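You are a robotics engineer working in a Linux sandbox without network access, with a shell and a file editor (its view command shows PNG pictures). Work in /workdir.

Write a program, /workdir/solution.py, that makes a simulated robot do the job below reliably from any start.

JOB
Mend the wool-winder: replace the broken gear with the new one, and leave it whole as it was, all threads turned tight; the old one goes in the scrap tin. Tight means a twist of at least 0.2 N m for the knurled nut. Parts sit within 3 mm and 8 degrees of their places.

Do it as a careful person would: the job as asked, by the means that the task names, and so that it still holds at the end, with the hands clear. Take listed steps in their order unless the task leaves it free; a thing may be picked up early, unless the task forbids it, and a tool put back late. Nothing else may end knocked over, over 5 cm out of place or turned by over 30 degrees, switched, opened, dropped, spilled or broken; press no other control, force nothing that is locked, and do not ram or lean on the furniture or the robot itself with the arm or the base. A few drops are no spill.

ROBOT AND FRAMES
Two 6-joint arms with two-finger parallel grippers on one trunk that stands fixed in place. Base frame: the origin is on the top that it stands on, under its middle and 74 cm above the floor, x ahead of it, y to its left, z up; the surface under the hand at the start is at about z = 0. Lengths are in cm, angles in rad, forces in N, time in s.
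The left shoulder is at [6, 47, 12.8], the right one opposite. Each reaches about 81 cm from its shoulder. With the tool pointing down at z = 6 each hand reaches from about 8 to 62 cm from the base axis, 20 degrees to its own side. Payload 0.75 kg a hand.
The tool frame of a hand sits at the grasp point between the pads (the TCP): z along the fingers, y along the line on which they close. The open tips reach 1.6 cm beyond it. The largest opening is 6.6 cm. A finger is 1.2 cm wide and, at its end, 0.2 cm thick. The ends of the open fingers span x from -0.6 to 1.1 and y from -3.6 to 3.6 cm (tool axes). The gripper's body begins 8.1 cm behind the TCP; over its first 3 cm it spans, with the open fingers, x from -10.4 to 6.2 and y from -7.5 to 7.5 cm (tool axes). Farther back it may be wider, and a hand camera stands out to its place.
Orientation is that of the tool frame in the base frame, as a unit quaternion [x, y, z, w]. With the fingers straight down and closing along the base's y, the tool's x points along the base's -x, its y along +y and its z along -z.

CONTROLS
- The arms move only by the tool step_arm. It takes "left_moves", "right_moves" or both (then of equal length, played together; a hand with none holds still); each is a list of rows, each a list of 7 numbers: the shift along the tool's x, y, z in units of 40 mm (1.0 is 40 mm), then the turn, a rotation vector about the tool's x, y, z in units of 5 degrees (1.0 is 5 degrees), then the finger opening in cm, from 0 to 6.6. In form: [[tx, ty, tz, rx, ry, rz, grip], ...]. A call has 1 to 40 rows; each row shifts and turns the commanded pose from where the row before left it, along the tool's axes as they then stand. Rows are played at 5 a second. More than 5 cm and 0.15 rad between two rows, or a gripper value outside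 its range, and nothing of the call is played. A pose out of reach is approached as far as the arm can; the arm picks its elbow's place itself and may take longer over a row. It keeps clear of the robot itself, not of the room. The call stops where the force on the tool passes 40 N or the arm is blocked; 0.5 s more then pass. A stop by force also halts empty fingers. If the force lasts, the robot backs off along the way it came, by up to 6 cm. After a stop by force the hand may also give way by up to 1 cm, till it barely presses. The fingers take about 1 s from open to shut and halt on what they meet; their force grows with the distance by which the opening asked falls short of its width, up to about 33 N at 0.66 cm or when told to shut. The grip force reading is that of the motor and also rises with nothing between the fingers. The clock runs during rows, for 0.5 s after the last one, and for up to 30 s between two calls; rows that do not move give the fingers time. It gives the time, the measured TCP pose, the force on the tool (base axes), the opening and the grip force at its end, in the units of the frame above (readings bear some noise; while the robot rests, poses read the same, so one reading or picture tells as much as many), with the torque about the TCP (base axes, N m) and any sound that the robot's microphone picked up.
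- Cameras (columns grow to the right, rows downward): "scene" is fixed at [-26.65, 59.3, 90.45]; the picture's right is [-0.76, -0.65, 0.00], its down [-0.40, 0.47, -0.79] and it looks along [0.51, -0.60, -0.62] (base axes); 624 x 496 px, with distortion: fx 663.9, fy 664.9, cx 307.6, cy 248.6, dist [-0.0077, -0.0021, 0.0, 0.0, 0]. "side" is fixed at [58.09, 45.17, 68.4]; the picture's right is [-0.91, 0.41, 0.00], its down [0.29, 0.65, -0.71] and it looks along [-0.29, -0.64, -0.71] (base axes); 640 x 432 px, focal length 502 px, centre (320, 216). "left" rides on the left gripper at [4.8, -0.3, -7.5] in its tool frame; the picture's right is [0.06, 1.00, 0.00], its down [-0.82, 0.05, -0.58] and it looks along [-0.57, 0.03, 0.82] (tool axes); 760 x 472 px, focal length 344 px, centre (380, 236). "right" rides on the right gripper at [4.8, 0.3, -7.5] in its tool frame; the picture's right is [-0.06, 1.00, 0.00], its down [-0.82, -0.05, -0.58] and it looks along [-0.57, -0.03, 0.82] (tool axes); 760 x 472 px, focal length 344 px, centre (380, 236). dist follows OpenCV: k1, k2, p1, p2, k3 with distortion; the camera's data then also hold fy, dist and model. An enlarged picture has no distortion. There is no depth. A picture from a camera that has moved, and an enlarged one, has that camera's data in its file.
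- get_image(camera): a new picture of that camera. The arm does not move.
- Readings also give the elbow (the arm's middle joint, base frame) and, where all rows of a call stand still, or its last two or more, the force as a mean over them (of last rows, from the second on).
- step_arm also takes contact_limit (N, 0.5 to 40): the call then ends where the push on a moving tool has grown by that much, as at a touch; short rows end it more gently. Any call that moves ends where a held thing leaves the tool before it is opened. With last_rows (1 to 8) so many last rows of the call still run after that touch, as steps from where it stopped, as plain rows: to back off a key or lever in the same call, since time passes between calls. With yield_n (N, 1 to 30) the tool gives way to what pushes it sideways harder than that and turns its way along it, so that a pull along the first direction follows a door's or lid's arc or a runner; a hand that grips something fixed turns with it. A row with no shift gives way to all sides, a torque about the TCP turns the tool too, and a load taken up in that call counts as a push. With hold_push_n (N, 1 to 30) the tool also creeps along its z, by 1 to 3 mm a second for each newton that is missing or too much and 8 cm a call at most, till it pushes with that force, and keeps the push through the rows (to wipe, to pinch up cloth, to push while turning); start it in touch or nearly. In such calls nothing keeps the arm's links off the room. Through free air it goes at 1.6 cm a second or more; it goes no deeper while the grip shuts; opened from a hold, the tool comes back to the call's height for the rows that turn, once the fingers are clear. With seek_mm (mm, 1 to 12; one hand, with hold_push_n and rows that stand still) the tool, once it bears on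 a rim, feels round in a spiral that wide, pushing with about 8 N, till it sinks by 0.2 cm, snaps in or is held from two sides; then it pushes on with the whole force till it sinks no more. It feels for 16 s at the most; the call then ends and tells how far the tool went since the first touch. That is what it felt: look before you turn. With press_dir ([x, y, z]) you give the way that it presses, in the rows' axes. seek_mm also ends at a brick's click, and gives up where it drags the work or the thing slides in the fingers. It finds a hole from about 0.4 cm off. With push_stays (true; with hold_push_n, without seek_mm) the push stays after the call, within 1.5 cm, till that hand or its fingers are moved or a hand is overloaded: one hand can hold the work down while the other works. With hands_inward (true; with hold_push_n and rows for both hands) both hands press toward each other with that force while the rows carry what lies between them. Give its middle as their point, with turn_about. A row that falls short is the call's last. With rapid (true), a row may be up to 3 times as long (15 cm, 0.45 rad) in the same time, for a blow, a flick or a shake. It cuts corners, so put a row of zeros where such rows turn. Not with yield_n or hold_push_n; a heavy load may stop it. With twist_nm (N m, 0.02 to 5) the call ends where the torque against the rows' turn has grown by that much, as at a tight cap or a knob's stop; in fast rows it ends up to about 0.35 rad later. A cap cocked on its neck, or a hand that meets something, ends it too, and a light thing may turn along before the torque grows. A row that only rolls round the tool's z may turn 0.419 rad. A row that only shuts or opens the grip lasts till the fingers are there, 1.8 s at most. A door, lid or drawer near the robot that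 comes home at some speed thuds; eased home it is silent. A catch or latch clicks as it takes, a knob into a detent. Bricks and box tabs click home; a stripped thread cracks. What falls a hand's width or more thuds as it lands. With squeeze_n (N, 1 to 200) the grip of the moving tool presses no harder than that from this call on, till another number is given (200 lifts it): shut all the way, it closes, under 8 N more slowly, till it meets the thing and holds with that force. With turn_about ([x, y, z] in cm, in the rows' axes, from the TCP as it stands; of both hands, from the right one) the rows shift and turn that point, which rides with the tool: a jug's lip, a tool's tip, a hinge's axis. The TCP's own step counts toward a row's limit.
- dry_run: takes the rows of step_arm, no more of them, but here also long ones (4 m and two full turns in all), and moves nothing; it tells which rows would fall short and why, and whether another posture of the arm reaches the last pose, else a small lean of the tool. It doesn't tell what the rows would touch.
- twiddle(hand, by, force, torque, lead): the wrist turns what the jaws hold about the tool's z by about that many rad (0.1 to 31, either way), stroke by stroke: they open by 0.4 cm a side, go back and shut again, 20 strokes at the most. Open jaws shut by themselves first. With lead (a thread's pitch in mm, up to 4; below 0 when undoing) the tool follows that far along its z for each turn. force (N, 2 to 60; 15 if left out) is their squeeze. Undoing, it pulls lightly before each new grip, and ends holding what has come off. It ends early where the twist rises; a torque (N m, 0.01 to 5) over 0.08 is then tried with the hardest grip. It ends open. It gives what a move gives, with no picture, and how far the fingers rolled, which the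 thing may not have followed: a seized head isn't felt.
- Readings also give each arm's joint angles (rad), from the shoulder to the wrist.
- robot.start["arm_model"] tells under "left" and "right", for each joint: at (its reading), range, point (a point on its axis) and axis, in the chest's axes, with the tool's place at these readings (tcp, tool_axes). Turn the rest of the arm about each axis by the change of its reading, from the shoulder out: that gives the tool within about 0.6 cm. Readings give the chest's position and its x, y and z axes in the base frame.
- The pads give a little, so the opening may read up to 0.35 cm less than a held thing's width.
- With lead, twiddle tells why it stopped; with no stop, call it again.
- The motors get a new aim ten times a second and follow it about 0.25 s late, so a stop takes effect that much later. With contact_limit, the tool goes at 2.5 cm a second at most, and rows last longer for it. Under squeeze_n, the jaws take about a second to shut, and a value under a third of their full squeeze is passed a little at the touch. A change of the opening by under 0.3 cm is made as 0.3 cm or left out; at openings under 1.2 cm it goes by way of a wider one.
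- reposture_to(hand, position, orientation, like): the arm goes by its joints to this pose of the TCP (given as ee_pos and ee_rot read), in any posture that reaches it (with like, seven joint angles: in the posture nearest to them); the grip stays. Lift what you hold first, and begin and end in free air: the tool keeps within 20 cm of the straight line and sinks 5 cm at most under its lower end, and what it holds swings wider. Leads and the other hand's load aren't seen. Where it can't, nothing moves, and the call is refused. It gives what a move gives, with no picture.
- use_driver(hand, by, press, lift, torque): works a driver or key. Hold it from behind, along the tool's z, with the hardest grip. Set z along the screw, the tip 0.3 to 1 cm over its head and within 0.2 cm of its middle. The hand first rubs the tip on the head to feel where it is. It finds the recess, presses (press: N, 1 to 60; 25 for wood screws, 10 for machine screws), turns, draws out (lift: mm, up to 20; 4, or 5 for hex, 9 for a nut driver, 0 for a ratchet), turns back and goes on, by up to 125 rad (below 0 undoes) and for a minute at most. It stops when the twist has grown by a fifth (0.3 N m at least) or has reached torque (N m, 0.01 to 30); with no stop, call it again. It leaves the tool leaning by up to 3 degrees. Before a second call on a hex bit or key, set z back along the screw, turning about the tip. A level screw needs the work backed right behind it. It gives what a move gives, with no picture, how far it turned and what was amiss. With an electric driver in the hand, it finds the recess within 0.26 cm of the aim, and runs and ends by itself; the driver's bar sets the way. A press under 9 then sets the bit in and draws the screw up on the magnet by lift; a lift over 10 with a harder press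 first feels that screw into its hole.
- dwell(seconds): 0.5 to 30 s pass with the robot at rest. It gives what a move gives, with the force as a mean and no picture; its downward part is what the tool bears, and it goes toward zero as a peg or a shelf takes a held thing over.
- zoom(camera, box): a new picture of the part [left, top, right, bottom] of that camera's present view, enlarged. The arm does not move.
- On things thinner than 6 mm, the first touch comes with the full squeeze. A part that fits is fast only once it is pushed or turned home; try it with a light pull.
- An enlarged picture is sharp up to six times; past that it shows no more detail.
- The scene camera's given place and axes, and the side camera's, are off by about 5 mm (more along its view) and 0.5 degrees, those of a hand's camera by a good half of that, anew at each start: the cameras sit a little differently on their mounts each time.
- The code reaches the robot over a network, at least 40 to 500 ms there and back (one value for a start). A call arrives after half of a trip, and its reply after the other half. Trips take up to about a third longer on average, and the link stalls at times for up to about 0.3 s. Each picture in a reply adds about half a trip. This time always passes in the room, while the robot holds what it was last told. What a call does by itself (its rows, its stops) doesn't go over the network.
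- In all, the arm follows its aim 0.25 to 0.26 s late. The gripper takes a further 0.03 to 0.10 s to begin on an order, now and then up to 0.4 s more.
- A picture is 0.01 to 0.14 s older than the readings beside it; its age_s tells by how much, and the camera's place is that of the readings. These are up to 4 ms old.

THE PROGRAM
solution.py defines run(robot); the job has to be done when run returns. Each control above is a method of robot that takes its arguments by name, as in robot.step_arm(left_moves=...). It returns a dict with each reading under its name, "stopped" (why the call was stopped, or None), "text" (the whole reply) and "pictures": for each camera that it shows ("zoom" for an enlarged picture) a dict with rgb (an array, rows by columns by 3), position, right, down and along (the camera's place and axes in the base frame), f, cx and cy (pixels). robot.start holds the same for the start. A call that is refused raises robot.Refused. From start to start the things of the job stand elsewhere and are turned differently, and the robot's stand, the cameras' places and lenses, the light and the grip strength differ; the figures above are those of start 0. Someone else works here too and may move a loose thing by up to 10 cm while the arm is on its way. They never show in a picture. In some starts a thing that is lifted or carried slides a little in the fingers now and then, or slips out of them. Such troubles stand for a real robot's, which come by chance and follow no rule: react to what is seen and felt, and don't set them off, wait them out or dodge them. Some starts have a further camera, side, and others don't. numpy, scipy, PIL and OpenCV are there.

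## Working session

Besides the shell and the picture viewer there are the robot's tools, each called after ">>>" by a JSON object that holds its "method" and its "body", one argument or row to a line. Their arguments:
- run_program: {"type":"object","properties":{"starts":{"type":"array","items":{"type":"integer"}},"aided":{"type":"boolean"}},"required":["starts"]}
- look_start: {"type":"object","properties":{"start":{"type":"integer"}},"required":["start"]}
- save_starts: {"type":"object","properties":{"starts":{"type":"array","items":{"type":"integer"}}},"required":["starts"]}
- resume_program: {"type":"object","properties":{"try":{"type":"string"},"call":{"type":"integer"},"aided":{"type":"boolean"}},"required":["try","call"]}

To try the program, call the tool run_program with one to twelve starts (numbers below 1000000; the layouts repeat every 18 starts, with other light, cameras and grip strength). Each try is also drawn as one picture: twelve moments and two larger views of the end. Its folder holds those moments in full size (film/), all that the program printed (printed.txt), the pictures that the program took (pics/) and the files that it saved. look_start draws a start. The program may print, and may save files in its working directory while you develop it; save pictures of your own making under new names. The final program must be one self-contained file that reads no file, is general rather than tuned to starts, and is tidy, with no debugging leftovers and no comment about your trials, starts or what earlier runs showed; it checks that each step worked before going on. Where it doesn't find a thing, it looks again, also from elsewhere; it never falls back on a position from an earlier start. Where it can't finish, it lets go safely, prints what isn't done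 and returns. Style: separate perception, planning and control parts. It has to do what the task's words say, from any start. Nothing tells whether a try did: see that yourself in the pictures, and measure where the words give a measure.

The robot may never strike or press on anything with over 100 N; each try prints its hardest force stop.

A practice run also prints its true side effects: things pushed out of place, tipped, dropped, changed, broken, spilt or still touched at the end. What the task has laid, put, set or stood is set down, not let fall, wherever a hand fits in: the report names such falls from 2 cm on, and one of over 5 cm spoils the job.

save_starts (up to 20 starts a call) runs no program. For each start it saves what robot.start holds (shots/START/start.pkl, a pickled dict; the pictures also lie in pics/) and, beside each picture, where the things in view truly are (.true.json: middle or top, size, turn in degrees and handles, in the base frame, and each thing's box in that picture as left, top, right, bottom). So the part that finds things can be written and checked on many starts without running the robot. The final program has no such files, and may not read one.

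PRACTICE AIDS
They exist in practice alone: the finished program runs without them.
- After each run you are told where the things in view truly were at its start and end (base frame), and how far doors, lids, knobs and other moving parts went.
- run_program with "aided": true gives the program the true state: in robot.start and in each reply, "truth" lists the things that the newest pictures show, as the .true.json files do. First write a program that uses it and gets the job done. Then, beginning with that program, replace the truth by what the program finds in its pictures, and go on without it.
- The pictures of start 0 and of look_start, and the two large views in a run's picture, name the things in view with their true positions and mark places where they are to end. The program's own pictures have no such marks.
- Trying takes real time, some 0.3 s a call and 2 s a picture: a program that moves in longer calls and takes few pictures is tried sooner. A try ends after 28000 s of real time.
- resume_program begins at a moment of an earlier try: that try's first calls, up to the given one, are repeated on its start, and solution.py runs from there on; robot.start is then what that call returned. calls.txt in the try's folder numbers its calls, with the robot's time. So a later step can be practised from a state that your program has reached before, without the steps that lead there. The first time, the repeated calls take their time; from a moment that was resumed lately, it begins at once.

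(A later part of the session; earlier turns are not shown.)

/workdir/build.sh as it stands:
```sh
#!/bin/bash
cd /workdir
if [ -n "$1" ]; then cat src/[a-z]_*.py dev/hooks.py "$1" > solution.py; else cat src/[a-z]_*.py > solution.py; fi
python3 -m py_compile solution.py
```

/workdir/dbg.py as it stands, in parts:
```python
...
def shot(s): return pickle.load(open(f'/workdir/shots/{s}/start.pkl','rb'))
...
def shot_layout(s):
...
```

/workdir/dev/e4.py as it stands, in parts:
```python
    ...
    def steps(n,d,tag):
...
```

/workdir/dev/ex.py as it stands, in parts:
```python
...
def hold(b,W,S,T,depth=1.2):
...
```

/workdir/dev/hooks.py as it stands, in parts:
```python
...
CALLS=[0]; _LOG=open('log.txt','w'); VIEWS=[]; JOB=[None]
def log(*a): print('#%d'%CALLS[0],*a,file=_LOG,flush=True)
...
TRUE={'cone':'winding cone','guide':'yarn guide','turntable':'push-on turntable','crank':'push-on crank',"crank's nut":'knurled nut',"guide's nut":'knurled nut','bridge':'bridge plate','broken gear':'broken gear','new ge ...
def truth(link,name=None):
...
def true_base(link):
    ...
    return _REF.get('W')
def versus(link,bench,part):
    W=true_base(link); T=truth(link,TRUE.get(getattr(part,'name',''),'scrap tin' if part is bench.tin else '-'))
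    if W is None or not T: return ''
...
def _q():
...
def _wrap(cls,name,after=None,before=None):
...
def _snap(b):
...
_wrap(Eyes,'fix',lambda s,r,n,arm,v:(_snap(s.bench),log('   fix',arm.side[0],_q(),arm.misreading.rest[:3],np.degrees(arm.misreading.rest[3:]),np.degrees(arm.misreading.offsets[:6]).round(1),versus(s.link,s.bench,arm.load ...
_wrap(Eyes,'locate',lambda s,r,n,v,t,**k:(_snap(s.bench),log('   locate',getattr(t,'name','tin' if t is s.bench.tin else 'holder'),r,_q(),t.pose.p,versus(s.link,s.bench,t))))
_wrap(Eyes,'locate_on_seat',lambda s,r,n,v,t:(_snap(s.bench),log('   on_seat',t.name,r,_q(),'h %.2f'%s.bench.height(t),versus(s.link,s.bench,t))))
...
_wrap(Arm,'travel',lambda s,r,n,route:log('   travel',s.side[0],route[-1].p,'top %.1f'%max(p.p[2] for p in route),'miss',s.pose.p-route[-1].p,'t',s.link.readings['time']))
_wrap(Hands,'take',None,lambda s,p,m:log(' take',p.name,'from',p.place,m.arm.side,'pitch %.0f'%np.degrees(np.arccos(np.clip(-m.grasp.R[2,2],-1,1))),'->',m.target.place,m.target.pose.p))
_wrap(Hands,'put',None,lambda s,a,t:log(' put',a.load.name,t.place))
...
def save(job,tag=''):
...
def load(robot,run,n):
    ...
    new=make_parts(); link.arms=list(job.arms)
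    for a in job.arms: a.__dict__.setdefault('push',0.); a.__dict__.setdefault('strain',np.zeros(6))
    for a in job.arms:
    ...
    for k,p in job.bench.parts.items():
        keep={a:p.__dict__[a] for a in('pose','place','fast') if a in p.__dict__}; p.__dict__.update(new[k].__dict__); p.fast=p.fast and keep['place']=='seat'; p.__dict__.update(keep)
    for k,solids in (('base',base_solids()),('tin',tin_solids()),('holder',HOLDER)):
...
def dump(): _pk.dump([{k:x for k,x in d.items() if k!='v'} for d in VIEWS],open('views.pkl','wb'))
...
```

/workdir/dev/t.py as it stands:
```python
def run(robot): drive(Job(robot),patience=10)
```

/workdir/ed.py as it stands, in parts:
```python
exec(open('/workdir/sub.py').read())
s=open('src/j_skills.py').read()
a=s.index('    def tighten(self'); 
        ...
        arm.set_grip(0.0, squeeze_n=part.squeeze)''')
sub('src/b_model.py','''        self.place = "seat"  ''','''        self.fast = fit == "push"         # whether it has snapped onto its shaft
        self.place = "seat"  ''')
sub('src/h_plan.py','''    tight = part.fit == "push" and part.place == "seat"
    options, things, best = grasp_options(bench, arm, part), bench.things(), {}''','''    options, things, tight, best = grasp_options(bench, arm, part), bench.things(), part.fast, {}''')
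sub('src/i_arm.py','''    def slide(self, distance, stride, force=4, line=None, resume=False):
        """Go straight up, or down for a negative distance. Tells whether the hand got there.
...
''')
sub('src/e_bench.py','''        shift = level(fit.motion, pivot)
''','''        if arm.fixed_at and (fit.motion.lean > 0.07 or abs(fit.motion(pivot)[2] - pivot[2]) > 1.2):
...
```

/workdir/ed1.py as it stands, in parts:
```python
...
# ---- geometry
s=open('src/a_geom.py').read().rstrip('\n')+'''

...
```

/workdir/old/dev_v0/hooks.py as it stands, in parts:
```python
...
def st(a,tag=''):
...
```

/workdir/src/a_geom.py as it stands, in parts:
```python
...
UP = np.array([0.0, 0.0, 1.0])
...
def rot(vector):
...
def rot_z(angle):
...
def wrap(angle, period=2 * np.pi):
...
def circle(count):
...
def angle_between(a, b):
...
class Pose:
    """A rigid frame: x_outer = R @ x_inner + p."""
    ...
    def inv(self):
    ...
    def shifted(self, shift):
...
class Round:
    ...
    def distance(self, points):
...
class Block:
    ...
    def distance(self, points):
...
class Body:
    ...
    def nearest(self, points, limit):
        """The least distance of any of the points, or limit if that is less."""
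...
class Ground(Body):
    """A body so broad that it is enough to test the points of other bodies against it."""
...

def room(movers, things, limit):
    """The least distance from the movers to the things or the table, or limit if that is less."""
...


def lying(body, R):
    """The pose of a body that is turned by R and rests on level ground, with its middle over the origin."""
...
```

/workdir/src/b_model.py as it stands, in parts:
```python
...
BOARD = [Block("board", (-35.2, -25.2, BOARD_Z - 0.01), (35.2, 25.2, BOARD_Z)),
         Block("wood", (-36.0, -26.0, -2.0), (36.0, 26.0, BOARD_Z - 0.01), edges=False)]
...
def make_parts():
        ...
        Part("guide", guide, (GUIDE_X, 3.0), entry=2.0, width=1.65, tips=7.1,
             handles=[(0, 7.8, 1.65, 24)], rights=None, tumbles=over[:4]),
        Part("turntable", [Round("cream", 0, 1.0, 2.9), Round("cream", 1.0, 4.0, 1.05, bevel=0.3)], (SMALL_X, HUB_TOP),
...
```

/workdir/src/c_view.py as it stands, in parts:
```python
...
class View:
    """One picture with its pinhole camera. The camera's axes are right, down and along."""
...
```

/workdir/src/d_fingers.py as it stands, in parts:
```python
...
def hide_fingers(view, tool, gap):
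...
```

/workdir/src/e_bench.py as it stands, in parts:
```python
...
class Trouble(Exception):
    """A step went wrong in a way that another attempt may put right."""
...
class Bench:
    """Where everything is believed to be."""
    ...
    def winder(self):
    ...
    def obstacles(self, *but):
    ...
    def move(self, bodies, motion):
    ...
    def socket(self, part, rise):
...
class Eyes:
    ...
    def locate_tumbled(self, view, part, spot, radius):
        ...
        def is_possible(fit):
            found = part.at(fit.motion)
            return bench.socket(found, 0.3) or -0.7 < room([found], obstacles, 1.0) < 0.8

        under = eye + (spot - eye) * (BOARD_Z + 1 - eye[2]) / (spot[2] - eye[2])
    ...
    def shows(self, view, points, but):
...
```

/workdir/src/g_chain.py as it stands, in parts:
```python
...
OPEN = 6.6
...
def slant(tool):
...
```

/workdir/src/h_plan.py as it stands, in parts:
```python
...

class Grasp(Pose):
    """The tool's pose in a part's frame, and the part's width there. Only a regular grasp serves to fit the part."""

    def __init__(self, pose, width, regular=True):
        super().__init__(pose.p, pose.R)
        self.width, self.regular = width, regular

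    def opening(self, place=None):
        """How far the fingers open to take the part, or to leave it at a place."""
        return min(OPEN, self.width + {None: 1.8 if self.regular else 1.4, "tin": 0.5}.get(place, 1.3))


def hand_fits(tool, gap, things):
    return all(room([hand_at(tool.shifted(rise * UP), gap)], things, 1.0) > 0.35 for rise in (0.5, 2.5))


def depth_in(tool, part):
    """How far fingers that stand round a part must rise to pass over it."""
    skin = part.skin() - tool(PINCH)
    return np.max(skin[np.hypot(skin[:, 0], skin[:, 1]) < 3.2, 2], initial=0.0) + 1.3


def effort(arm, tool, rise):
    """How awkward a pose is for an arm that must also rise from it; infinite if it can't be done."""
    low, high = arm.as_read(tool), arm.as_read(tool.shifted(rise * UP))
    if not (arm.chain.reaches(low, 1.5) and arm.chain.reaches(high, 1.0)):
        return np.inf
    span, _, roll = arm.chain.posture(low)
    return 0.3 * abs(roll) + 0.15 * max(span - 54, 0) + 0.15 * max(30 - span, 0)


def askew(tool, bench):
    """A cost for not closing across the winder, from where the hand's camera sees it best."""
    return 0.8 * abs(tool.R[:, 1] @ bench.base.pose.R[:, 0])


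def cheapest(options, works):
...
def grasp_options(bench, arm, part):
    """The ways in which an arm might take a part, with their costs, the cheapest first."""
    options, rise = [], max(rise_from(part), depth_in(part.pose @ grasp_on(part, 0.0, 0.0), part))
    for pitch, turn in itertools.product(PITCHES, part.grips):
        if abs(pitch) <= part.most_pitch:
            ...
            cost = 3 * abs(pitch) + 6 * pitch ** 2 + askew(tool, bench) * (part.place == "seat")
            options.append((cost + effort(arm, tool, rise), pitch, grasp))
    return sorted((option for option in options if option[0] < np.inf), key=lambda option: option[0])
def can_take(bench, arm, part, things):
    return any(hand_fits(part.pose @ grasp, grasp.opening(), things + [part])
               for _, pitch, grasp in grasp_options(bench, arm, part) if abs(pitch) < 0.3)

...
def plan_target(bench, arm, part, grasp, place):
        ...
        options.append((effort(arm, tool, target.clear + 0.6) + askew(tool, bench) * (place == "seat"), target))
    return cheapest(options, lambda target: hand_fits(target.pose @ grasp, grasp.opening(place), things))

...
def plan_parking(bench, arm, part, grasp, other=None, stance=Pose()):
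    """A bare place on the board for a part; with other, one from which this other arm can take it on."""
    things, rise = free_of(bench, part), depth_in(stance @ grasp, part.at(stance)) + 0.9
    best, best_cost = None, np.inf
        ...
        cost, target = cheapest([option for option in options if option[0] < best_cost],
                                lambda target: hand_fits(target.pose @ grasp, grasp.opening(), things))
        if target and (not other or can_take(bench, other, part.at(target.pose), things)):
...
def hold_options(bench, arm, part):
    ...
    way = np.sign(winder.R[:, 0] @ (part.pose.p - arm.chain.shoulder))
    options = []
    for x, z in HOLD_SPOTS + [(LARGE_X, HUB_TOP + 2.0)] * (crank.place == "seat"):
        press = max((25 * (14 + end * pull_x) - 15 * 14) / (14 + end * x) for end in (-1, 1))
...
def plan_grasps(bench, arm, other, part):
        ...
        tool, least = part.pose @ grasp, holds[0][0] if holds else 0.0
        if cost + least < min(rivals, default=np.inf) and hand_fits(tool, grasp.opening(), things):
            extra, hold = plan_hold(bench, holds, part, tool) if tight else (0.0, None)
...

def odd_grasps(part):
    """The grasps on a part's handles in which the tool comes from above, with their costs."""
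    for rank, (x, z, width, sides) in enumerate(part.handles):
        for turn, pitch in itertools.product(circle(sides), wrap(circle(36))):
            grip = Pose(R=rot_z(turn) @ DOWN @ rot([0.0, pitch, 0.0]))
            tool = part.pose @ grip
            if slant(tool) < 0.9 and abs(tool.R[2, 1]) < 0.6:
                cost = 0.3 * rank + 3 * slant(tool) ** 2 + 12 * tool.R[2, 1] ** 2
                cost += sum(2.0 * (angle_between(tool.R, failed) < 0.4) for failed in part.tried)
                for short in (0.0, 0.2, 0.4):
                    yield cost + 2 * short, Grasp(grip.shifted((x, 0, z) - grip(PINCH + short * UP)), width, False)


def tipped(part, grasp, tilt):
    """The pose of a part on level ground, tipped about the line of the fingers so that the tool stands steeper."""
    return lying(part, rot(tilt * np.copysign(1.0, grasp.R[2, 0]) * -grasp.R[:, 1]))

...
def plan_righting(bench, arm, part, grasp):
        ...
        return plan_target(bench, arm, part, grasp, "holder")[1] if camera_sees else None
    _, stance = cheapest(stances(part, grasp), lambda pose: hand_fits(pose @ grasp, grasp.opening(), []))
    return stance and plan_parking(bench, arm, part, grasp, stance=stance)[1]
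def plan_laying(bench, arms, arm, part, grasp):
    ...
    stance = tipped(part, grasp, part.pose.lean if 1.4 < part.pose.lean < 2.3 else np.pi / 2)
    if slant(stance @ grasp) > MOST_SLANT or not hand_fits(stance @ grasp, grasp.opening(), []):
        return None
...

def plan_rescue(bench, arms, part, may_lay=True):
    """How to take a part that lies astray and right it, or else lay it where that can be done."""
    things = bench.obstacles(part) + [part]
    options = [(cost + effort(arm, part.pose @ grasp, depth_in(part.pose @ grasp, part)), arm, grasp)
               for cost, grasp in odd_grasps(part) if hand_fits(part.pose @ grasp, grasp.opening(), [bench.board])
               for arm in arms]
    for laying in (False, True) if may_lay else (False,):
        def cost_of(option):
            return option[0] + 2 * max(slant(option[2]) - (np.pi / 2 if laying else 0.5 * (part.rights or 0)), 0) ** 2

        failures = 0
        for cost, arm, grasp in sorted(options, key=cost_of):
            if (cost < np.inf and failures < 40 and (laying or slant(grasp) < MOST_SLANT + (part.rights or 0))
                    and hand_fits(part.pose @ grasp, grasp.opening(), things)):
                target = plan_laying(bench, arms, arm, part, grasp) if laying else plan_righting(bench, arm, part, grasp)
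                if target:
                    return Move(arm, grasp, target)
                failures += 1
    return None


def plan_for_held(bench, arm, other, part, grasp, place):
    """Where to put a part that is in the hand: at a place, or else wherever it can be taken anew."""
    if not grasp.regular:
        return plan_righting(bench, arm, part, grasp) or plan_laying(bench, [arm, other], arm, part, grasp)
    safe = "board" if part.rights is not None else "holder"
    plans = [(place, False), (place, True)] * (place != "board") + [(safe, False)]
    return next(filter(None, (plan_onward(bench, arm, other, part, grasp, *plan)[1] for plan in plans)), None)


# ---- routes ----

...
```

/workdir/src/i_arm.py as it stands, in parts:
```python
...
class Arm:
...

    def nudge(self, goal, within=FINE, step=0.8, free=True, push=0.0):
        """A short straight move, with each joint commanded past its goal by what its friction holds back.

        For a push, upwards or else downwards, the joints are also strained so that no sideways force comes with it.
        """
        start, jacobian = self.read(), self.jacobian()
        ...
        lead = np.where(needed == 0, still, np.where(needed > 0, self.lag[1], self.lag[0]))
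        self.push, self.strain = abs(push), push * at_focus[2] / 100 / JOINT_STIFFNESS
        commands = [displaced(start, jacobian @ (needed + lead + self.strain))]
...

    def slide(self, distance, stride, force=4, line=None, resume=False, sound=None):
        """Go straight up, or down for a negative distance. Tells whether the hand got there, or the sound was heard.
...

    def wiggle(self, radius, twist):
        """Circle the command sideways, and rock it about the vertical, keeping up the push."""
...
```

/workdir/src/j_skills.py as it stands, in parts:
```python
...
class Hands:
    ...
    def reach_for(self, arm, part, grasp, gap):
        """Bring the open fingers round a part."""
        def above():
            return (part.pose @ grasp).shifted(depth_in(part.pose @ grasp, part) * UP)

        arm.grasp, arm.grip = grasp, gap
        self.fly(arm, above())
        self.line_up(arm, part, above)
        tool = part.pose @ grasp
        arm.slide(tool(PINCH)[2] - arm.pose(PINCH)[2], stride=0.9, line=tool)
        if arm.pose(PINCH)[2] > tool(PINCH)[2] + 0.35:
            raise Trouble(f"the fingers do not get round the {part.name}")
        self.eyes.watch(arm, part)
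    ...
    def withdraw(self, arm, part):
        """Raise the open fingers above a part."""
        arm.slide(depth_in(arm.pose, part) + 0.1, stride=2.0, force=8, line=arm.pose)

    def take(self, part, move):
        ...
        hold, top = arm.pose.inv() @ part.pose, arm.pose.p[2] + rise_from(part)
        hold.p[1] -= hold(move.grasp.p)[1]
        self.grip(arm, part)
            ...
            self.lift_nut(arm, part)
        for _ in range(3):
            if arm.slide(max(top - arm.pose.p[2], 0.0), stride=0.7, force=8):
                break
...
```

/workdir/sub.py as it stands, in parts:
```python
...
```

```bash
cd /workdir; cat > ed5.py <<'EOF'
exec(open('/workdir/sub.py').read())
f='src/a_geom.py'
s=open(f).read()
a,b=s.index('def room('),s.index('def lying(')
s=s[:a]+'''def apart(movers, things, limit):
    """The least distance from the movers to the things, or limit if that is less."""
    for mover in movers:
        skin = mover.skin()
        for thing in things:
            if np.linalg.norm(mover.pose(mover.middle) - thing.pose(thing.middle)) < mover.radius + thing.radius + limit:
                limit = min(thing.nearest(skin, limit), mover.nearest(thing.skin(), limit))
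    return limit


def room(movers, things, limit):
    """As apart, with the table among the things."""
    return apart(movers, things, min([limit] + [mover.skin()[:, 2].min() for mover in movers]))


'''+s[b:]
open(f,'w').write(s)

f='src/h_plan.py'
s=open(f).read()
a,b=s.index('class Grasp('),s.index('def effort(')
s=s[:a]+'''class Grasp(Pose):
    """The tool's pose in a part's frame, and the part's width there.

    Only a regular grasp serves to fit a part; the hand comes to it from above. To an odd one it comes along its
    fingers, and the part may then lie aside from their middle.
    """

    def __init__(self, pose, width, regular=True, aside=0.0):
        super().__init__(pose.p, pose.R)
        self.width, self.regular, self.aside = width, regular, aside

    def opening(self, place=None):
        """How far the fingers open to take the part, or to leave it at a place."""
        return min(OPEN, self.width + {None: 1.8 if self.regular else 1.2, "tin": 0.5}.get(place, 1.3))

    def way_out(self, tool):
        return UP if self.regular else -tool.R[:, 2]

    def depth(self, tool, part):
        """How far fingers that stand round the part must go back to be clear of it."""
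        skin, way = part.skin() - tool(PINCH), self.way_out(tool)
        return np.max(skin[np.linalg.norm(np.cross(skin, way), axis=1) < 3.2] @ way, initial=0.0) + 1.3

    def hands(self, pose, gap):
        """The hand on its way to a part at a pose."""
        tool = pose @ self
        return [hand_at(tool.shifted(back * self.way_out(tool)), gap) for back in (0, 2, 5)[:3 - self.regular]]

    def clearance(self, pose, things, place=None):
        return room(self.hands(pose.shifted(0.5 * UP), self.opening(place)), things, 1.0)

    def fits(self, pose, things, place=None):
        return self.clearance(pose, things, place) > 0.35


'''+s[b:]
def sub_(a,b):
    global s
    assert a in s,a
    s=s.replace(a,b)
sub_('''    options, rise = [], max(rise_from(part), depth_in(part.pose @ grasp_on(part, 0.0, 0.0), part))
''','''    options = []
''')
sub_('options.append((cost + effort(arm, tool, rise), pitch, grasp))','options.append((cost + effort(arm, tool, max(rise_from(part), grasp.depth(tool, part))), pitch, grasp))')
sub_('''    return any(hand_fits(part.pose @ grasp, grasp.opening(), things + [part])
               for _, pitch, grasp in''','''    return any(grasp.fits(part.pose, things + [part])
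               for _, pitch, grasp in''')
sub_('hand_fits(target.pose @ grasp, grasp.opening(place), things)','grasp.fits(target.pose, things, place)')
sub_('depth_in(stance @ grasp, part.at(stance))','grasp.depth(stance @ grasp, part.at(stance))')
sub_('hand_fits(target.pose @ grasp, grasp.opening(), things)','grasp.fits(target.pose, things)')
sub_('hand_fits(tool, grasp.opening(), things)','grasp.fits(part.pose, things)')
sub_('hand_fits(pose @ grasp, grasp.opening(), [])','grasp.fits(pose, [])')
sub_('hand_fits(stance @ grasp, grasp.opening(), [])','grasp.fits(stance, [])')
a,b=s.index('def odd_grasps('),s.index('def tipped(')
s=s[:a]+'''def odd_grasps(part):
    """The grasps on a part's handles in which the tool comes from above, with their costs."""
    for rank, (x, z, width, sides) in enumerate(part.handles):
        for turn, pitch in itertools.product(circle(sides), wrap(circle(36))):
            grip = Pose(R=rot_z(turn) @ DOWN @ rot([0.0, pitch, 0.0]))
            tool = part.pose @ grip
            if slant(tool) > 0.9 or abs(tool.R[2, 1]) > 0.6:
                continue
            cost = 0.3 * rank + 8 * max(width + 1.2 - OPEN, 0) + 3 * slant(tool) ** 2 + 12 * tool.R[2, 1] ** 2
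            cost += sum(2.0 * (angle_between(tool.R, failed) < 0.4) for failed in part.tried)
            for short, aside in itertools.product((0.0, 0.2, 0.4), (0.0, 0.45, -0.45)):
                pose = grip.shifted((x, 0, z) - grip(PINCH + (0, aside, short)))
                yield cost + 2 * short + 2 * abs(aside), Grasp(pose, width, False, aside)


'''+s[b:]
a,b=s.index('def plan_rescue('),s.index('def plan_for_held(')
s=s[:a]+'''def plan_rescue(bench, arms, part, may_lay=True):
    """How to take a part that lies astray and right it, or else lay it where that can be done.

    If there is no other way, the fingers may brush what lies beside the part.
    """
    things, spare = bench.obstacles(part), part.rights or 0.0

    @functools.lru_cache(maxsize=None)
    def clearance(grasp):
        closes = apart(grasp.hands(part.pose, grasp.width + 0.5 + 2 * abs(grasp.aside)), [part], 1.0) > 0
        return grasp.clearance(part.pose, things) if closes else -np.inf

    options = []
    for cost, grasp in odd_grasps(part):
        tool = part.pose @ grasp
        if grasp.fits(part.pose, [bench.board]):
            poses = ((tool, 1.6), (backed_off(tool, grasp.depth(tool, part)), 0.0))
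            options += [(cost + max(effort(arm, *pose) for pose in poses), arm, grasp) for arm in arms]
    for margin, laying in itertools.product((0.35, 0.0, -0.35), (False, True)) if may_lay else [(0.35, False)]:
        easy, most = (np.pi / 2, np.pi) if laying else (spare / 2, spare + MOST_SLANT)
        ranked = sorted(options, key=lambda option: option[0] + 2 * max(slant(option[2]) - easy, 0) ** 2)
        fitting = ((arm, grasp) for cost, arm, grasp in ranked
                   if cost < np.inf and slant(grasp) < most and clearance(grasp) > margin)
        for arm, grasp in itertools.islice(fitting, 120):
            target = plan_laying(bench, arms, arm, part, grasp) if laying else plan_righting(bench, arm, part, grasp)
            if target:
                return Move(arm, grasp, target)
    return None


'''+s[b:]
open(f,'w').write(s)
sub('src/b_model.py','handles=[(0, 7.8, 1.65, 24)]','handles=[(0, 7.8, 1.65, 24), (0, 4.15, 0.75, 24), (0, 0.5, 0.75, 24)]')

f='src/i_arm.py'
sub(f,'''free=True, push=0.0):
        """A short straight move, with each joint commanded past its goal by what its friction holds back.

        For a push, upwards or else downwards, the joints are also strained so that no sideways force comes with it.
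''','''free=True, push=(0.0, 0.0, 0.0)):
        """A short straight move, with each joint commanded past its goal by what its friction holds back.

        For a push, the joints are also strained so that no sideways force comes with it.
''')
sub(f,'abs(push), push * at_focus[2] / 100','np.linalg.norm(push), push @ at_focus[:3] / 100')
s=open(f).read()
a,b=s.index('    def slide('),s.index('    def wiggle(')
s=s[:a]+'''    def slide(self, distance, stride, force=4, line=None, resume=False, sound=None, along=UP):
        """Go straight up or along a way, or against it for a negative distance. Tells whether the hand got there, or
        the sound was heard.

        While it is free it keeps to line. Where it is held back it gives way sideways and pushes, up to force.
        """
        way, push, R = np.copysign(1.0, distance) * along, self.push * resume, (line or self.pose).R
        end = way @ self.pose(self.focus) + abs(distance)
        self.link.sounds.clear()
        for _ in range(40):
            at = self.pose(self.focus)
            if end - way @ at < 0.1:
                return True
            lead, start = min(end - way @ at, 0.2 if push else stride), line(self.focus) if line and not push else at
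            aim = start + (way @ (at - start) + lead) * way
            try:
                self.nudge(Pose(aim - R @ self.focus, R), (0.06, 0.08, 0.012), free=False, push=push * way)
            except Trouble:
                if sound not in self.link.sounds:
                    raise
            gain, felt = way @ (self.pose(self.focus) - at), np.linalg.norm(self.force)
            if sound in self.link.sounds:
                return True
            if gain > max(0.35 * lead, 0.15):
                push = max(push - 10 * max(gain - 0.2, 0), 0.0)
            elif felt > 35 or push >= force + 6 * (-way @ self.force < force + 3):
                break
            else:
                push += 4 if 0 < push < force - 4 and felt < 22 else 2
        return False

'''+s[b:]
open(f,'w').write(s)

f='src/j_skills.py'
sub(f,'''        def above():
            return (part.pose @ grasp).shifted(depth_in(part.pose @ grasp, part) * UP)

        arm.grasp, arm.grip = grasp, gap
        self.fly(arm, above())
        self.line_up(arm, part, above)
        tool = part.pose @ grasp
        arm.slide(tool(PINCH)[2] - arm.pose(PINCH)[2], stride=0.9, line=tool)
        if arm.pose(PINCH)[2] > tool(PINCH)[2] + 0.35:
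''','''        def ready():
            tool = part.pose @ grasp
            return tool.shifted(grasp.depth(tool, part) * grasp.way_out(tool))

        arm.grasp, arm.grip = grasp, gap
        self.fly(arm, ready())
        self.line_up(arm, part, ready)
        goal = part.pose @ grasp
        out = grasp.way_out(goal)
        arm.slide(out @ arm.miss(goal)[:3], stride=0.9, line=goal, along=out)
        if out @ arm.miss(goal)[:3] < -0.35:
''')
sub(f,'''        """Raise the open fingers above a part."""
        arm.slide(depth_in(arm.pose, part) + 0.1, stride=2.0, force=8, line=arm.pose)
''','''        """Take the open fingers away from a part."""
        tool = arm.pose
        arm.slide(arm.grasp.depth(tool, part) + 0.1, stride=2.0, force=8, line=tool, along=arm.grasp.way_out(tool))
''')
sub(f,'hold(move.grasp.p)[1]','hold(move.grasp([0.0, move.grasp.aside, 0.0]))[1]')
sub(f,'''        for _ in range(3):
            if arm.slide(max(top - arm.pose.p[2], 0.0), stride=0.7, force=8):''','''        for way in (UP, move.grasp.way_out(arm.pose), UP):
            if arm.slide(max(top - arm.pose.p[2], 0.0), stride=0.7, force=8, along=way):''')
EOF
python3 ed5.py; grep -n "hand_fits\|depth_in" src/*.py; export OMP_NUM_THREADS=1; (timeout 560 python3 t3.py 0 4 > t3a.txt 2>&1 &) ; timeout 560 python3 t3.py 11 4 > t3b.txt 2>&1; sleep 15; cat t3a.txt t3b.txt
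```

```text
0 cone at [25. -5.] head -143 gap 0.1: r w3.5 pick -35 put +49 tilt 11 board| 4s
0 cone at [ 24. -10.] head -100 gap 2.8: r w3.5 pick -25 put +53 tilt 17 board| 4s
0 cone at [ 45. -23.] head -110 gap 0.2: r w3.5 pick -35 put +49 tilt 11 board| 4s
0 cone at [23. -6.] head -44 gap 3.0: r w3.5 pick -25 put +53 tilt 17 board| 5s
0 guide at [ 47. -25.] head -56 gap 0.4: r w0.8 pick +1 put +1 tilt 89 astray| r w1.6 pick -29 put +60 tilt 0 holder| 25s
0 guide at [ 46. -35.] head -68 gap 1.6: r w1.6 pick -39 put +50 tilt 0 holder| 4s
0 guide at [ 44. -11.] head 24 gap 0.7: r w0.8 pick -11 put -11 tilt 89 astray| r w1.6 pick -29 put +60 tilt 0 holder| 14s
0 guide at [ 24. -11.] head -3 gap 0.5: r w1.6 pick -1 put -1 tilt 89 astray| r w1.6 pick -29 put +60 tilt 0 holder| 15s
0 turntable at [21. -8.] head -114 gap 3.0: r w2.0 pick -35 put +50 tilt 40 board| 4s
0 turntable at [22. -5.] head 27 gap 3.0: l w2.0 pick -35 put +50 tilt 40 board| 4s
0 turntable at [ 45. -23.] head 50 gap 0.5: r w2.0 pick +35 put -60 tilt 40 board| 4s
0 turntable at [ 22. -18.] head 172 gap 3.0: r w2.0 pick +42 put -57 tilt 23 board| 5s
0 crank at [34.  9.] head -139 gap 1.0: r w1.7 pick -30 put +47 tilt 23 board| 4s
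0 crank at [45.  4.] head -2 gap 1.7: l w1.7 pick -0 put -0 tilt 100 astray| l w1.7 pick -30 put +47 tilt 23 board| 11s
0 crank at [ 44. -12.] head 57 gap 0.3: r w1.7 pick +16 put -60 tilt 90 astray| r w1.7 pick +20 put -59 tilt 11 board| 16s
0 crank at [31.  7.] head 135 gap 0.5: l w1.7 pick +20 put -57 tilt 23 board| 4s
0 crank's nut at [26.  5.] head 78 gap 2.8: l w2.5 pick -20 put +41 tilt 29 board| 1s
0 crank's nut at [22.  0.] head -62 gap 3.0: r w2.5 pick -20 put +41 tilt 29 board| 1s
0 crank's nut at [25. -3.] head 25 gap 2.6: r w2.5 pick +20 put -53 tilt 17 board| 1s
0 crank's nut at [ 41. -11.] head 158 gap 0.2: r w2.5 pick -18 put +40 tilt 40 board| 3s
11 cone at [ 40. -20.] head 98 gap 2.0: r w3.5 pick +35 put -49 tilt 11 board| 4s
11 cone at [38. -4.] head 27 gap 1.4: l w3.5 pick +29 put -59 tilt 11 board| 5s
11 cone at [ 36. -19.] head 5 gap 1.0: r w3.5 pick +25 put -59 tilt 11 board| 5s
11 cone at [ 39. -22.] head 64 gap 3.0: r w3.5 pick +25 put -59 tilt 11 board| 4s
11 guide at [ 23. -29.] head -129 gap 3.0: r w0.8 pick +11 put +11 tilt 89 astray| r w1.6 pick -32 put +60 tilt 0 holder| 14s
11 guide at [ 26. -29.] head 16 gap 3.0: r w1.6 pick -1 put -1 tilt 89 astray| r w1.6 pick -32 put +60 tilt 0 holder| 15s
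11 guide at [ 35. -33.] head 11 gap 3.0: r w1.6 pick -32 put +60 tilt 0 holder| 3s
11 guide at [ 29. -27.] head 27 gap 3.0: r w1.6 pick -1 put -1 tilt 89 astray| r w1.6 pick -32 put +60 tilt 0 holder| 13s
11 turntable at [33.  3.] head 142 gap 0.0: l w2.0 pick +35 put -60 tilt 40 board| 5s
11 turntable at [37. -3.] head 18 gap 2.4: l w2.0 pick +35 put -56 tilt 34 board| 4s
11 turntable at [35.  2.] head 51 gap 0.6: l w2.0 pick -32 put +50 tilt 40 board| 4s
11 turntable at [ 35. -16.] head 13 gap 0.6: r w5.8 pick -18 put -18 tilt 122 astray| r w2.0 pick +32 put -56 tilt 34 board| 15s
11 crank at [37. -5.] head 61 gap 0.1: l w1.7 pick -40 put +49 tilt 11 board| 3s
11 crank at [32. 12.] head 43 gap 1.0: l w1.7 pick +30 put -59 tilt 11 board| 3s
11 crank at [36. -3.] head 149 gap 1.2: l w2.5 pick -30 put +40 tilt 90 astray| l w1.7 pick +30 put -49 tilt 11 board| 16s
11 crank at [38. -3.] head -129 gap 2.0: r w1.7 pick -30 put +47 tilt 23 board| 3s
11 crank's nut at [35. 16.] head 61 gap 3.0: l w2.5 pick +30 put -49 tilt 11 board| 1s
11 crank's nut at [35.  7.] head 26 gap 3.0: l w2.5 pick +30 put -49 tilt 11 board| 1s
11 crank's nut at [37.  4.] head -169 gap 3.0: r w2.5 pick -30 put +37 tilt 23 board| 2s
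11 crank's nut at [21. 16.] head -121 gap 3.0: l w2.5 pick +30 put -49 tilt 11 board| 1s
```

```bash
cd /workdir; cat > ed6.py <<'EOF'
exec(open('/workdir/sub.py').read())
f='dev/hooks.py'
s=open(f).read()
a=s.index("_wrap(Eyes,'locate',"); b=s.index("\n",a)
s=s[:a]+'''def _nm(b,t): return getattr(t,'name','tin' if t is b.tin else 'holder')
_wrap(Eyes,'locate',lambda s,r,n,v,t,*a,**k:log('   locate',_nm(s.bench,t),'%.2f'%r[1],_q()[:30],r[0].p,versus(s.link,s.bench,t,r[0])))
_wrap(Eyes,'locate_tumbled',lambda s,r,n,v,t,*a,**k:(_q(),log('   tumbled',t.name,'%.2f'%r[1],r[0].p,versus(s.link,s.bench,t,r[0]),'cpu %.0f'%_t.process_time())))
_wrap(Eyes,'find',lambda s,r,n,*a:_snap(s.bench))
_wrap(Eyes,'watch',lambda s,r,n,*a:_snap(s.bench))
_wrap(Bench,'whereabouts',lambda s,r,n,p:log('  FOUND',p.name,r,p.pose.p,'lean %.0f'%np.degrees(p.pose.lean)))'''+s[b:]
s=s.replace("def versus(link,bench,part):\n    W=true_base(link); T=truth(link,TRUE.get(getattr(part,'name',''),'scrap tin' if part is bench.tin else '-'))","def versus(link,bench,part,pose=None):\n    W=true_base(link); T=truth(link,TRUE.get(getattr(part,'name',''),'scrap tin' if part is bench.tin else '-')); part=part.at(pose or part.pose)")
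s=s.replace("'->',m.target.place,m.target.pose.p))","'->',m.target.place,m.target.pose.p,'' if m.grasp.regular else 'ODD w%.1f aside %.1f pick %+.0f put %+.0f tilt %.0f'%(m.grasp.width,m.grasp.aside,_sl(p.pose@m.grasp),_sl(m.target.pose@m.grasp),np.degrees(m.target.pose.lean))))\ndef _sl(t): return np.degrees(slant(t))*np.sign(t.R[2,0])")
s=s.replace("for a in job.arms: a.__dict__.setdefault('push',0.);","job.bench.board=Ground(BOARD,job.bench.board.pose)\n    for a in job.arms: a.__dict__.setdefault('grasp',Grasp(Pose(),a.load.width if a.load else 1)); a.__dict__.setdefault('push',0.);")
s=s.replace("for a in('pose','place','fast') if","for a in('pose','place','fast','tried') if")
s+='''DROP=dict(armed=False,names=(),rng=None,done=set())
_put=Hands.put; _play=Arm.play
def _dput(self,arm,target):
    key=(arm.load.name,len(JOB[0].steps))
    DROP['armed']=arm.load.name in DROP['names'] and arm.grasp.regular and key not in DROP['done'] and DROP['rng'].random()<DROP.get('p',1); DROP['done'].add(key)
    return _put(self,arm,target)
def _dplay(self,rows,end,**o):
    if DROP['armed'] and self.load and len(rows)>3:
        DROP['armed']=False; k=int(DROP['rng'].integers(min(4,len(rows)-2),max(min(len(rows)-1,10),3)+1)); rows=[list(r) for r in rows[:k+2]]; g=min(OPEN,self.gap+1.3)
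        for r in rows[k-1:]: r[6]=g
        self.link.call('step_arm',**{self.side+'_moves':rows}); self.link.call('step_arm',**{self.side+'_moves':[self.row()]*2})
        for r in rows: self.command=self.command@Pose(np.array(r[:3])*4,rot(np.radians(np.array(r[3:6])*5)))
        self.link.call('get_image',camera='scene'); W=true_base(self.link)
        log('DROP',self.load.name,'row',k,'from',(self.pose@self.hold).p,[(t['centre'],W and W.inv()(t['centre']),t['tilt']) for t in truth(self.link,TRUE[self.load.name])])
        raise Trouble('dropped on purpose')
    return _play(self,rows,end,**o)
Hands.put=_dput; Arm.play=_dplay
def drop_drive(job,names,count=99,patience=4,p=1,skip=()):
    JOB[0]=job; seen=[0]; _rec=Job.recover; st=job.hands.link.robot.start; out=[]
    DROP.update(names=names,p=p,rng=np.random.default_rng(int(abs(st['left_ee_pos'][0]*1000+st['right_ee_pos'][1]*77700))))
    def rec(self,*a,**k):
        seen[0]+=1; log('RECOVER',a,k); save(self,'recover')
        if seen[0]>patience: raise KeyboardInterrupt
        return _rec(self,*a,**k)
    Job.recover=rec; import builtins; pr=builtins.print
    globals()['print']=lambda *a,**k: pr(*a,**k) if 'file' in k else None
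    try:
        if CALLS[0]==0: job.insist(job.get_ready); save(job,'ready')
        while job.steps and count:
            step=job.steps[0]; log('STEP',step); seen[0]=0; count-=1
            try: job.do_next_step(); out.append('%s:%d'%(step[0],seen[0]))
            except KeyboardInterrupt:
                out.append(step[0]+':FAIL'); log('STEPFAIL')
                if len(job.steps)<12 or job.bench.parts[step[0]].place=='seat': break
                for a in job.arms:
                    if a.load: a.set_grip(OPEN)
                _rec(job,False); job.steps.pop(0)
            save(job,str(step))
        if not job.steps: job.finish(); out.append('finished')
    except BaseException as e:
        log(_tb.format_exc()); out.append(repr(e))
    finally: dump(); pr('calls',CALLS[0],*out)
'''
open(f,'w').write(s)
open('dev/t.py','w').write("def run(robot): drop_drive(Job(robot),list(TRUE),count=4)\n")
EOF
python3 ed6.py; ./build.sh dev/t.py; cat > t4.py <<'EOF'
exec(open('dbg.py').read())
class FR:
    def __init__(s,n): s.start=shot(n)
s=0; W,B,tin,D=shot_layout(s); link=Link(FR(s)); arms=[Arm(link,'left'),Arm(link,'right')]; b=Bench()
b.move(b.winder(),W@b.base.pose.inv()); b.move([b.board,b.rails,b.leaflet,b.holder,b.tin],B@b.board.pose.inv())
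E=Eyes(link,arms,b); v=View(shot(s)['pictures']['right']); v.screens=[]; hide_fingers(v,arms[1].read(),6.6)
print(D['new gear']['centre'])
for n,p in b.parts.items():
    t=time.time(); keep=p.pose,p.place; p.place=None
    r=E.locate_tumbled(v,p,np.array([*D['new gear']['centre'][:2],1.9]),14); print(n,r[0].p,r[0].lean,r[1],time.time()-t); p.pose,p.place=keep
print(len(search_area(b)),E.shows(v,search_area(b),p).sum())
EOF
python3 t4.py
```

```text
[31.7, -32.5, 1.5]
cone [ 34.63 -15.33   7.35] 0.0832815741392847 0.3600124571784491 6.091504812240601
guide [ 34.32 -25.58   2.96] 0.04608019468033253 0.9065360732347482 3.582674026489258
turntable [ 32.34 -32.65   3.61] 1.9699495283581085 0.4277360066833751 3.5446841716766357
crank [ 31.08 -23.63   6.66] 1.0380773103575154 0.2501525606722058 11.271898031234741
crank's nut [ 34.17 -21.31   5.14] 0.06497130899814668 0.9033129816835151 1.0421886444091797
guide's nut [ 34.21 -21.31   4.95] 0.05861038463875352 0.9175257731958762 1.0371029376983643
bridge [ 33.7  -12.12   4.44] 0.25484202297487624 0.6113660095560547 18.90531873703003
broken gear [ 32.53 -34.17   1.08] 0.04050612672363014 0.7669565217391304 1.1088688373565674
new gear [ 32.71 -34.27   1.12] 0.23502593599515967 0.9416026150720028 1.0851054191589355
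382 119
```

```bash
cd /workdir; python3 - <<'EOF'
exec(open('/workdir/sub.py').read())
sub('src/e_bench.py','''            return bench.socket(found, 0.3) or -0.7 < room([found], obstacles, 1.0) < 0.8
''','''            cores = found.pose([solid.skin().mean(0) for solid in part.bulk])
            return bench.socket(found, 0.3) or (-0.7 < room([found], obstacles, 1.0) < 0.8
                                                and all(thing.nearest(cores, 0) > -0.15 for thing in others))
''')
EOF
./build.sh dev/t.py
```

```text
(no output)
```

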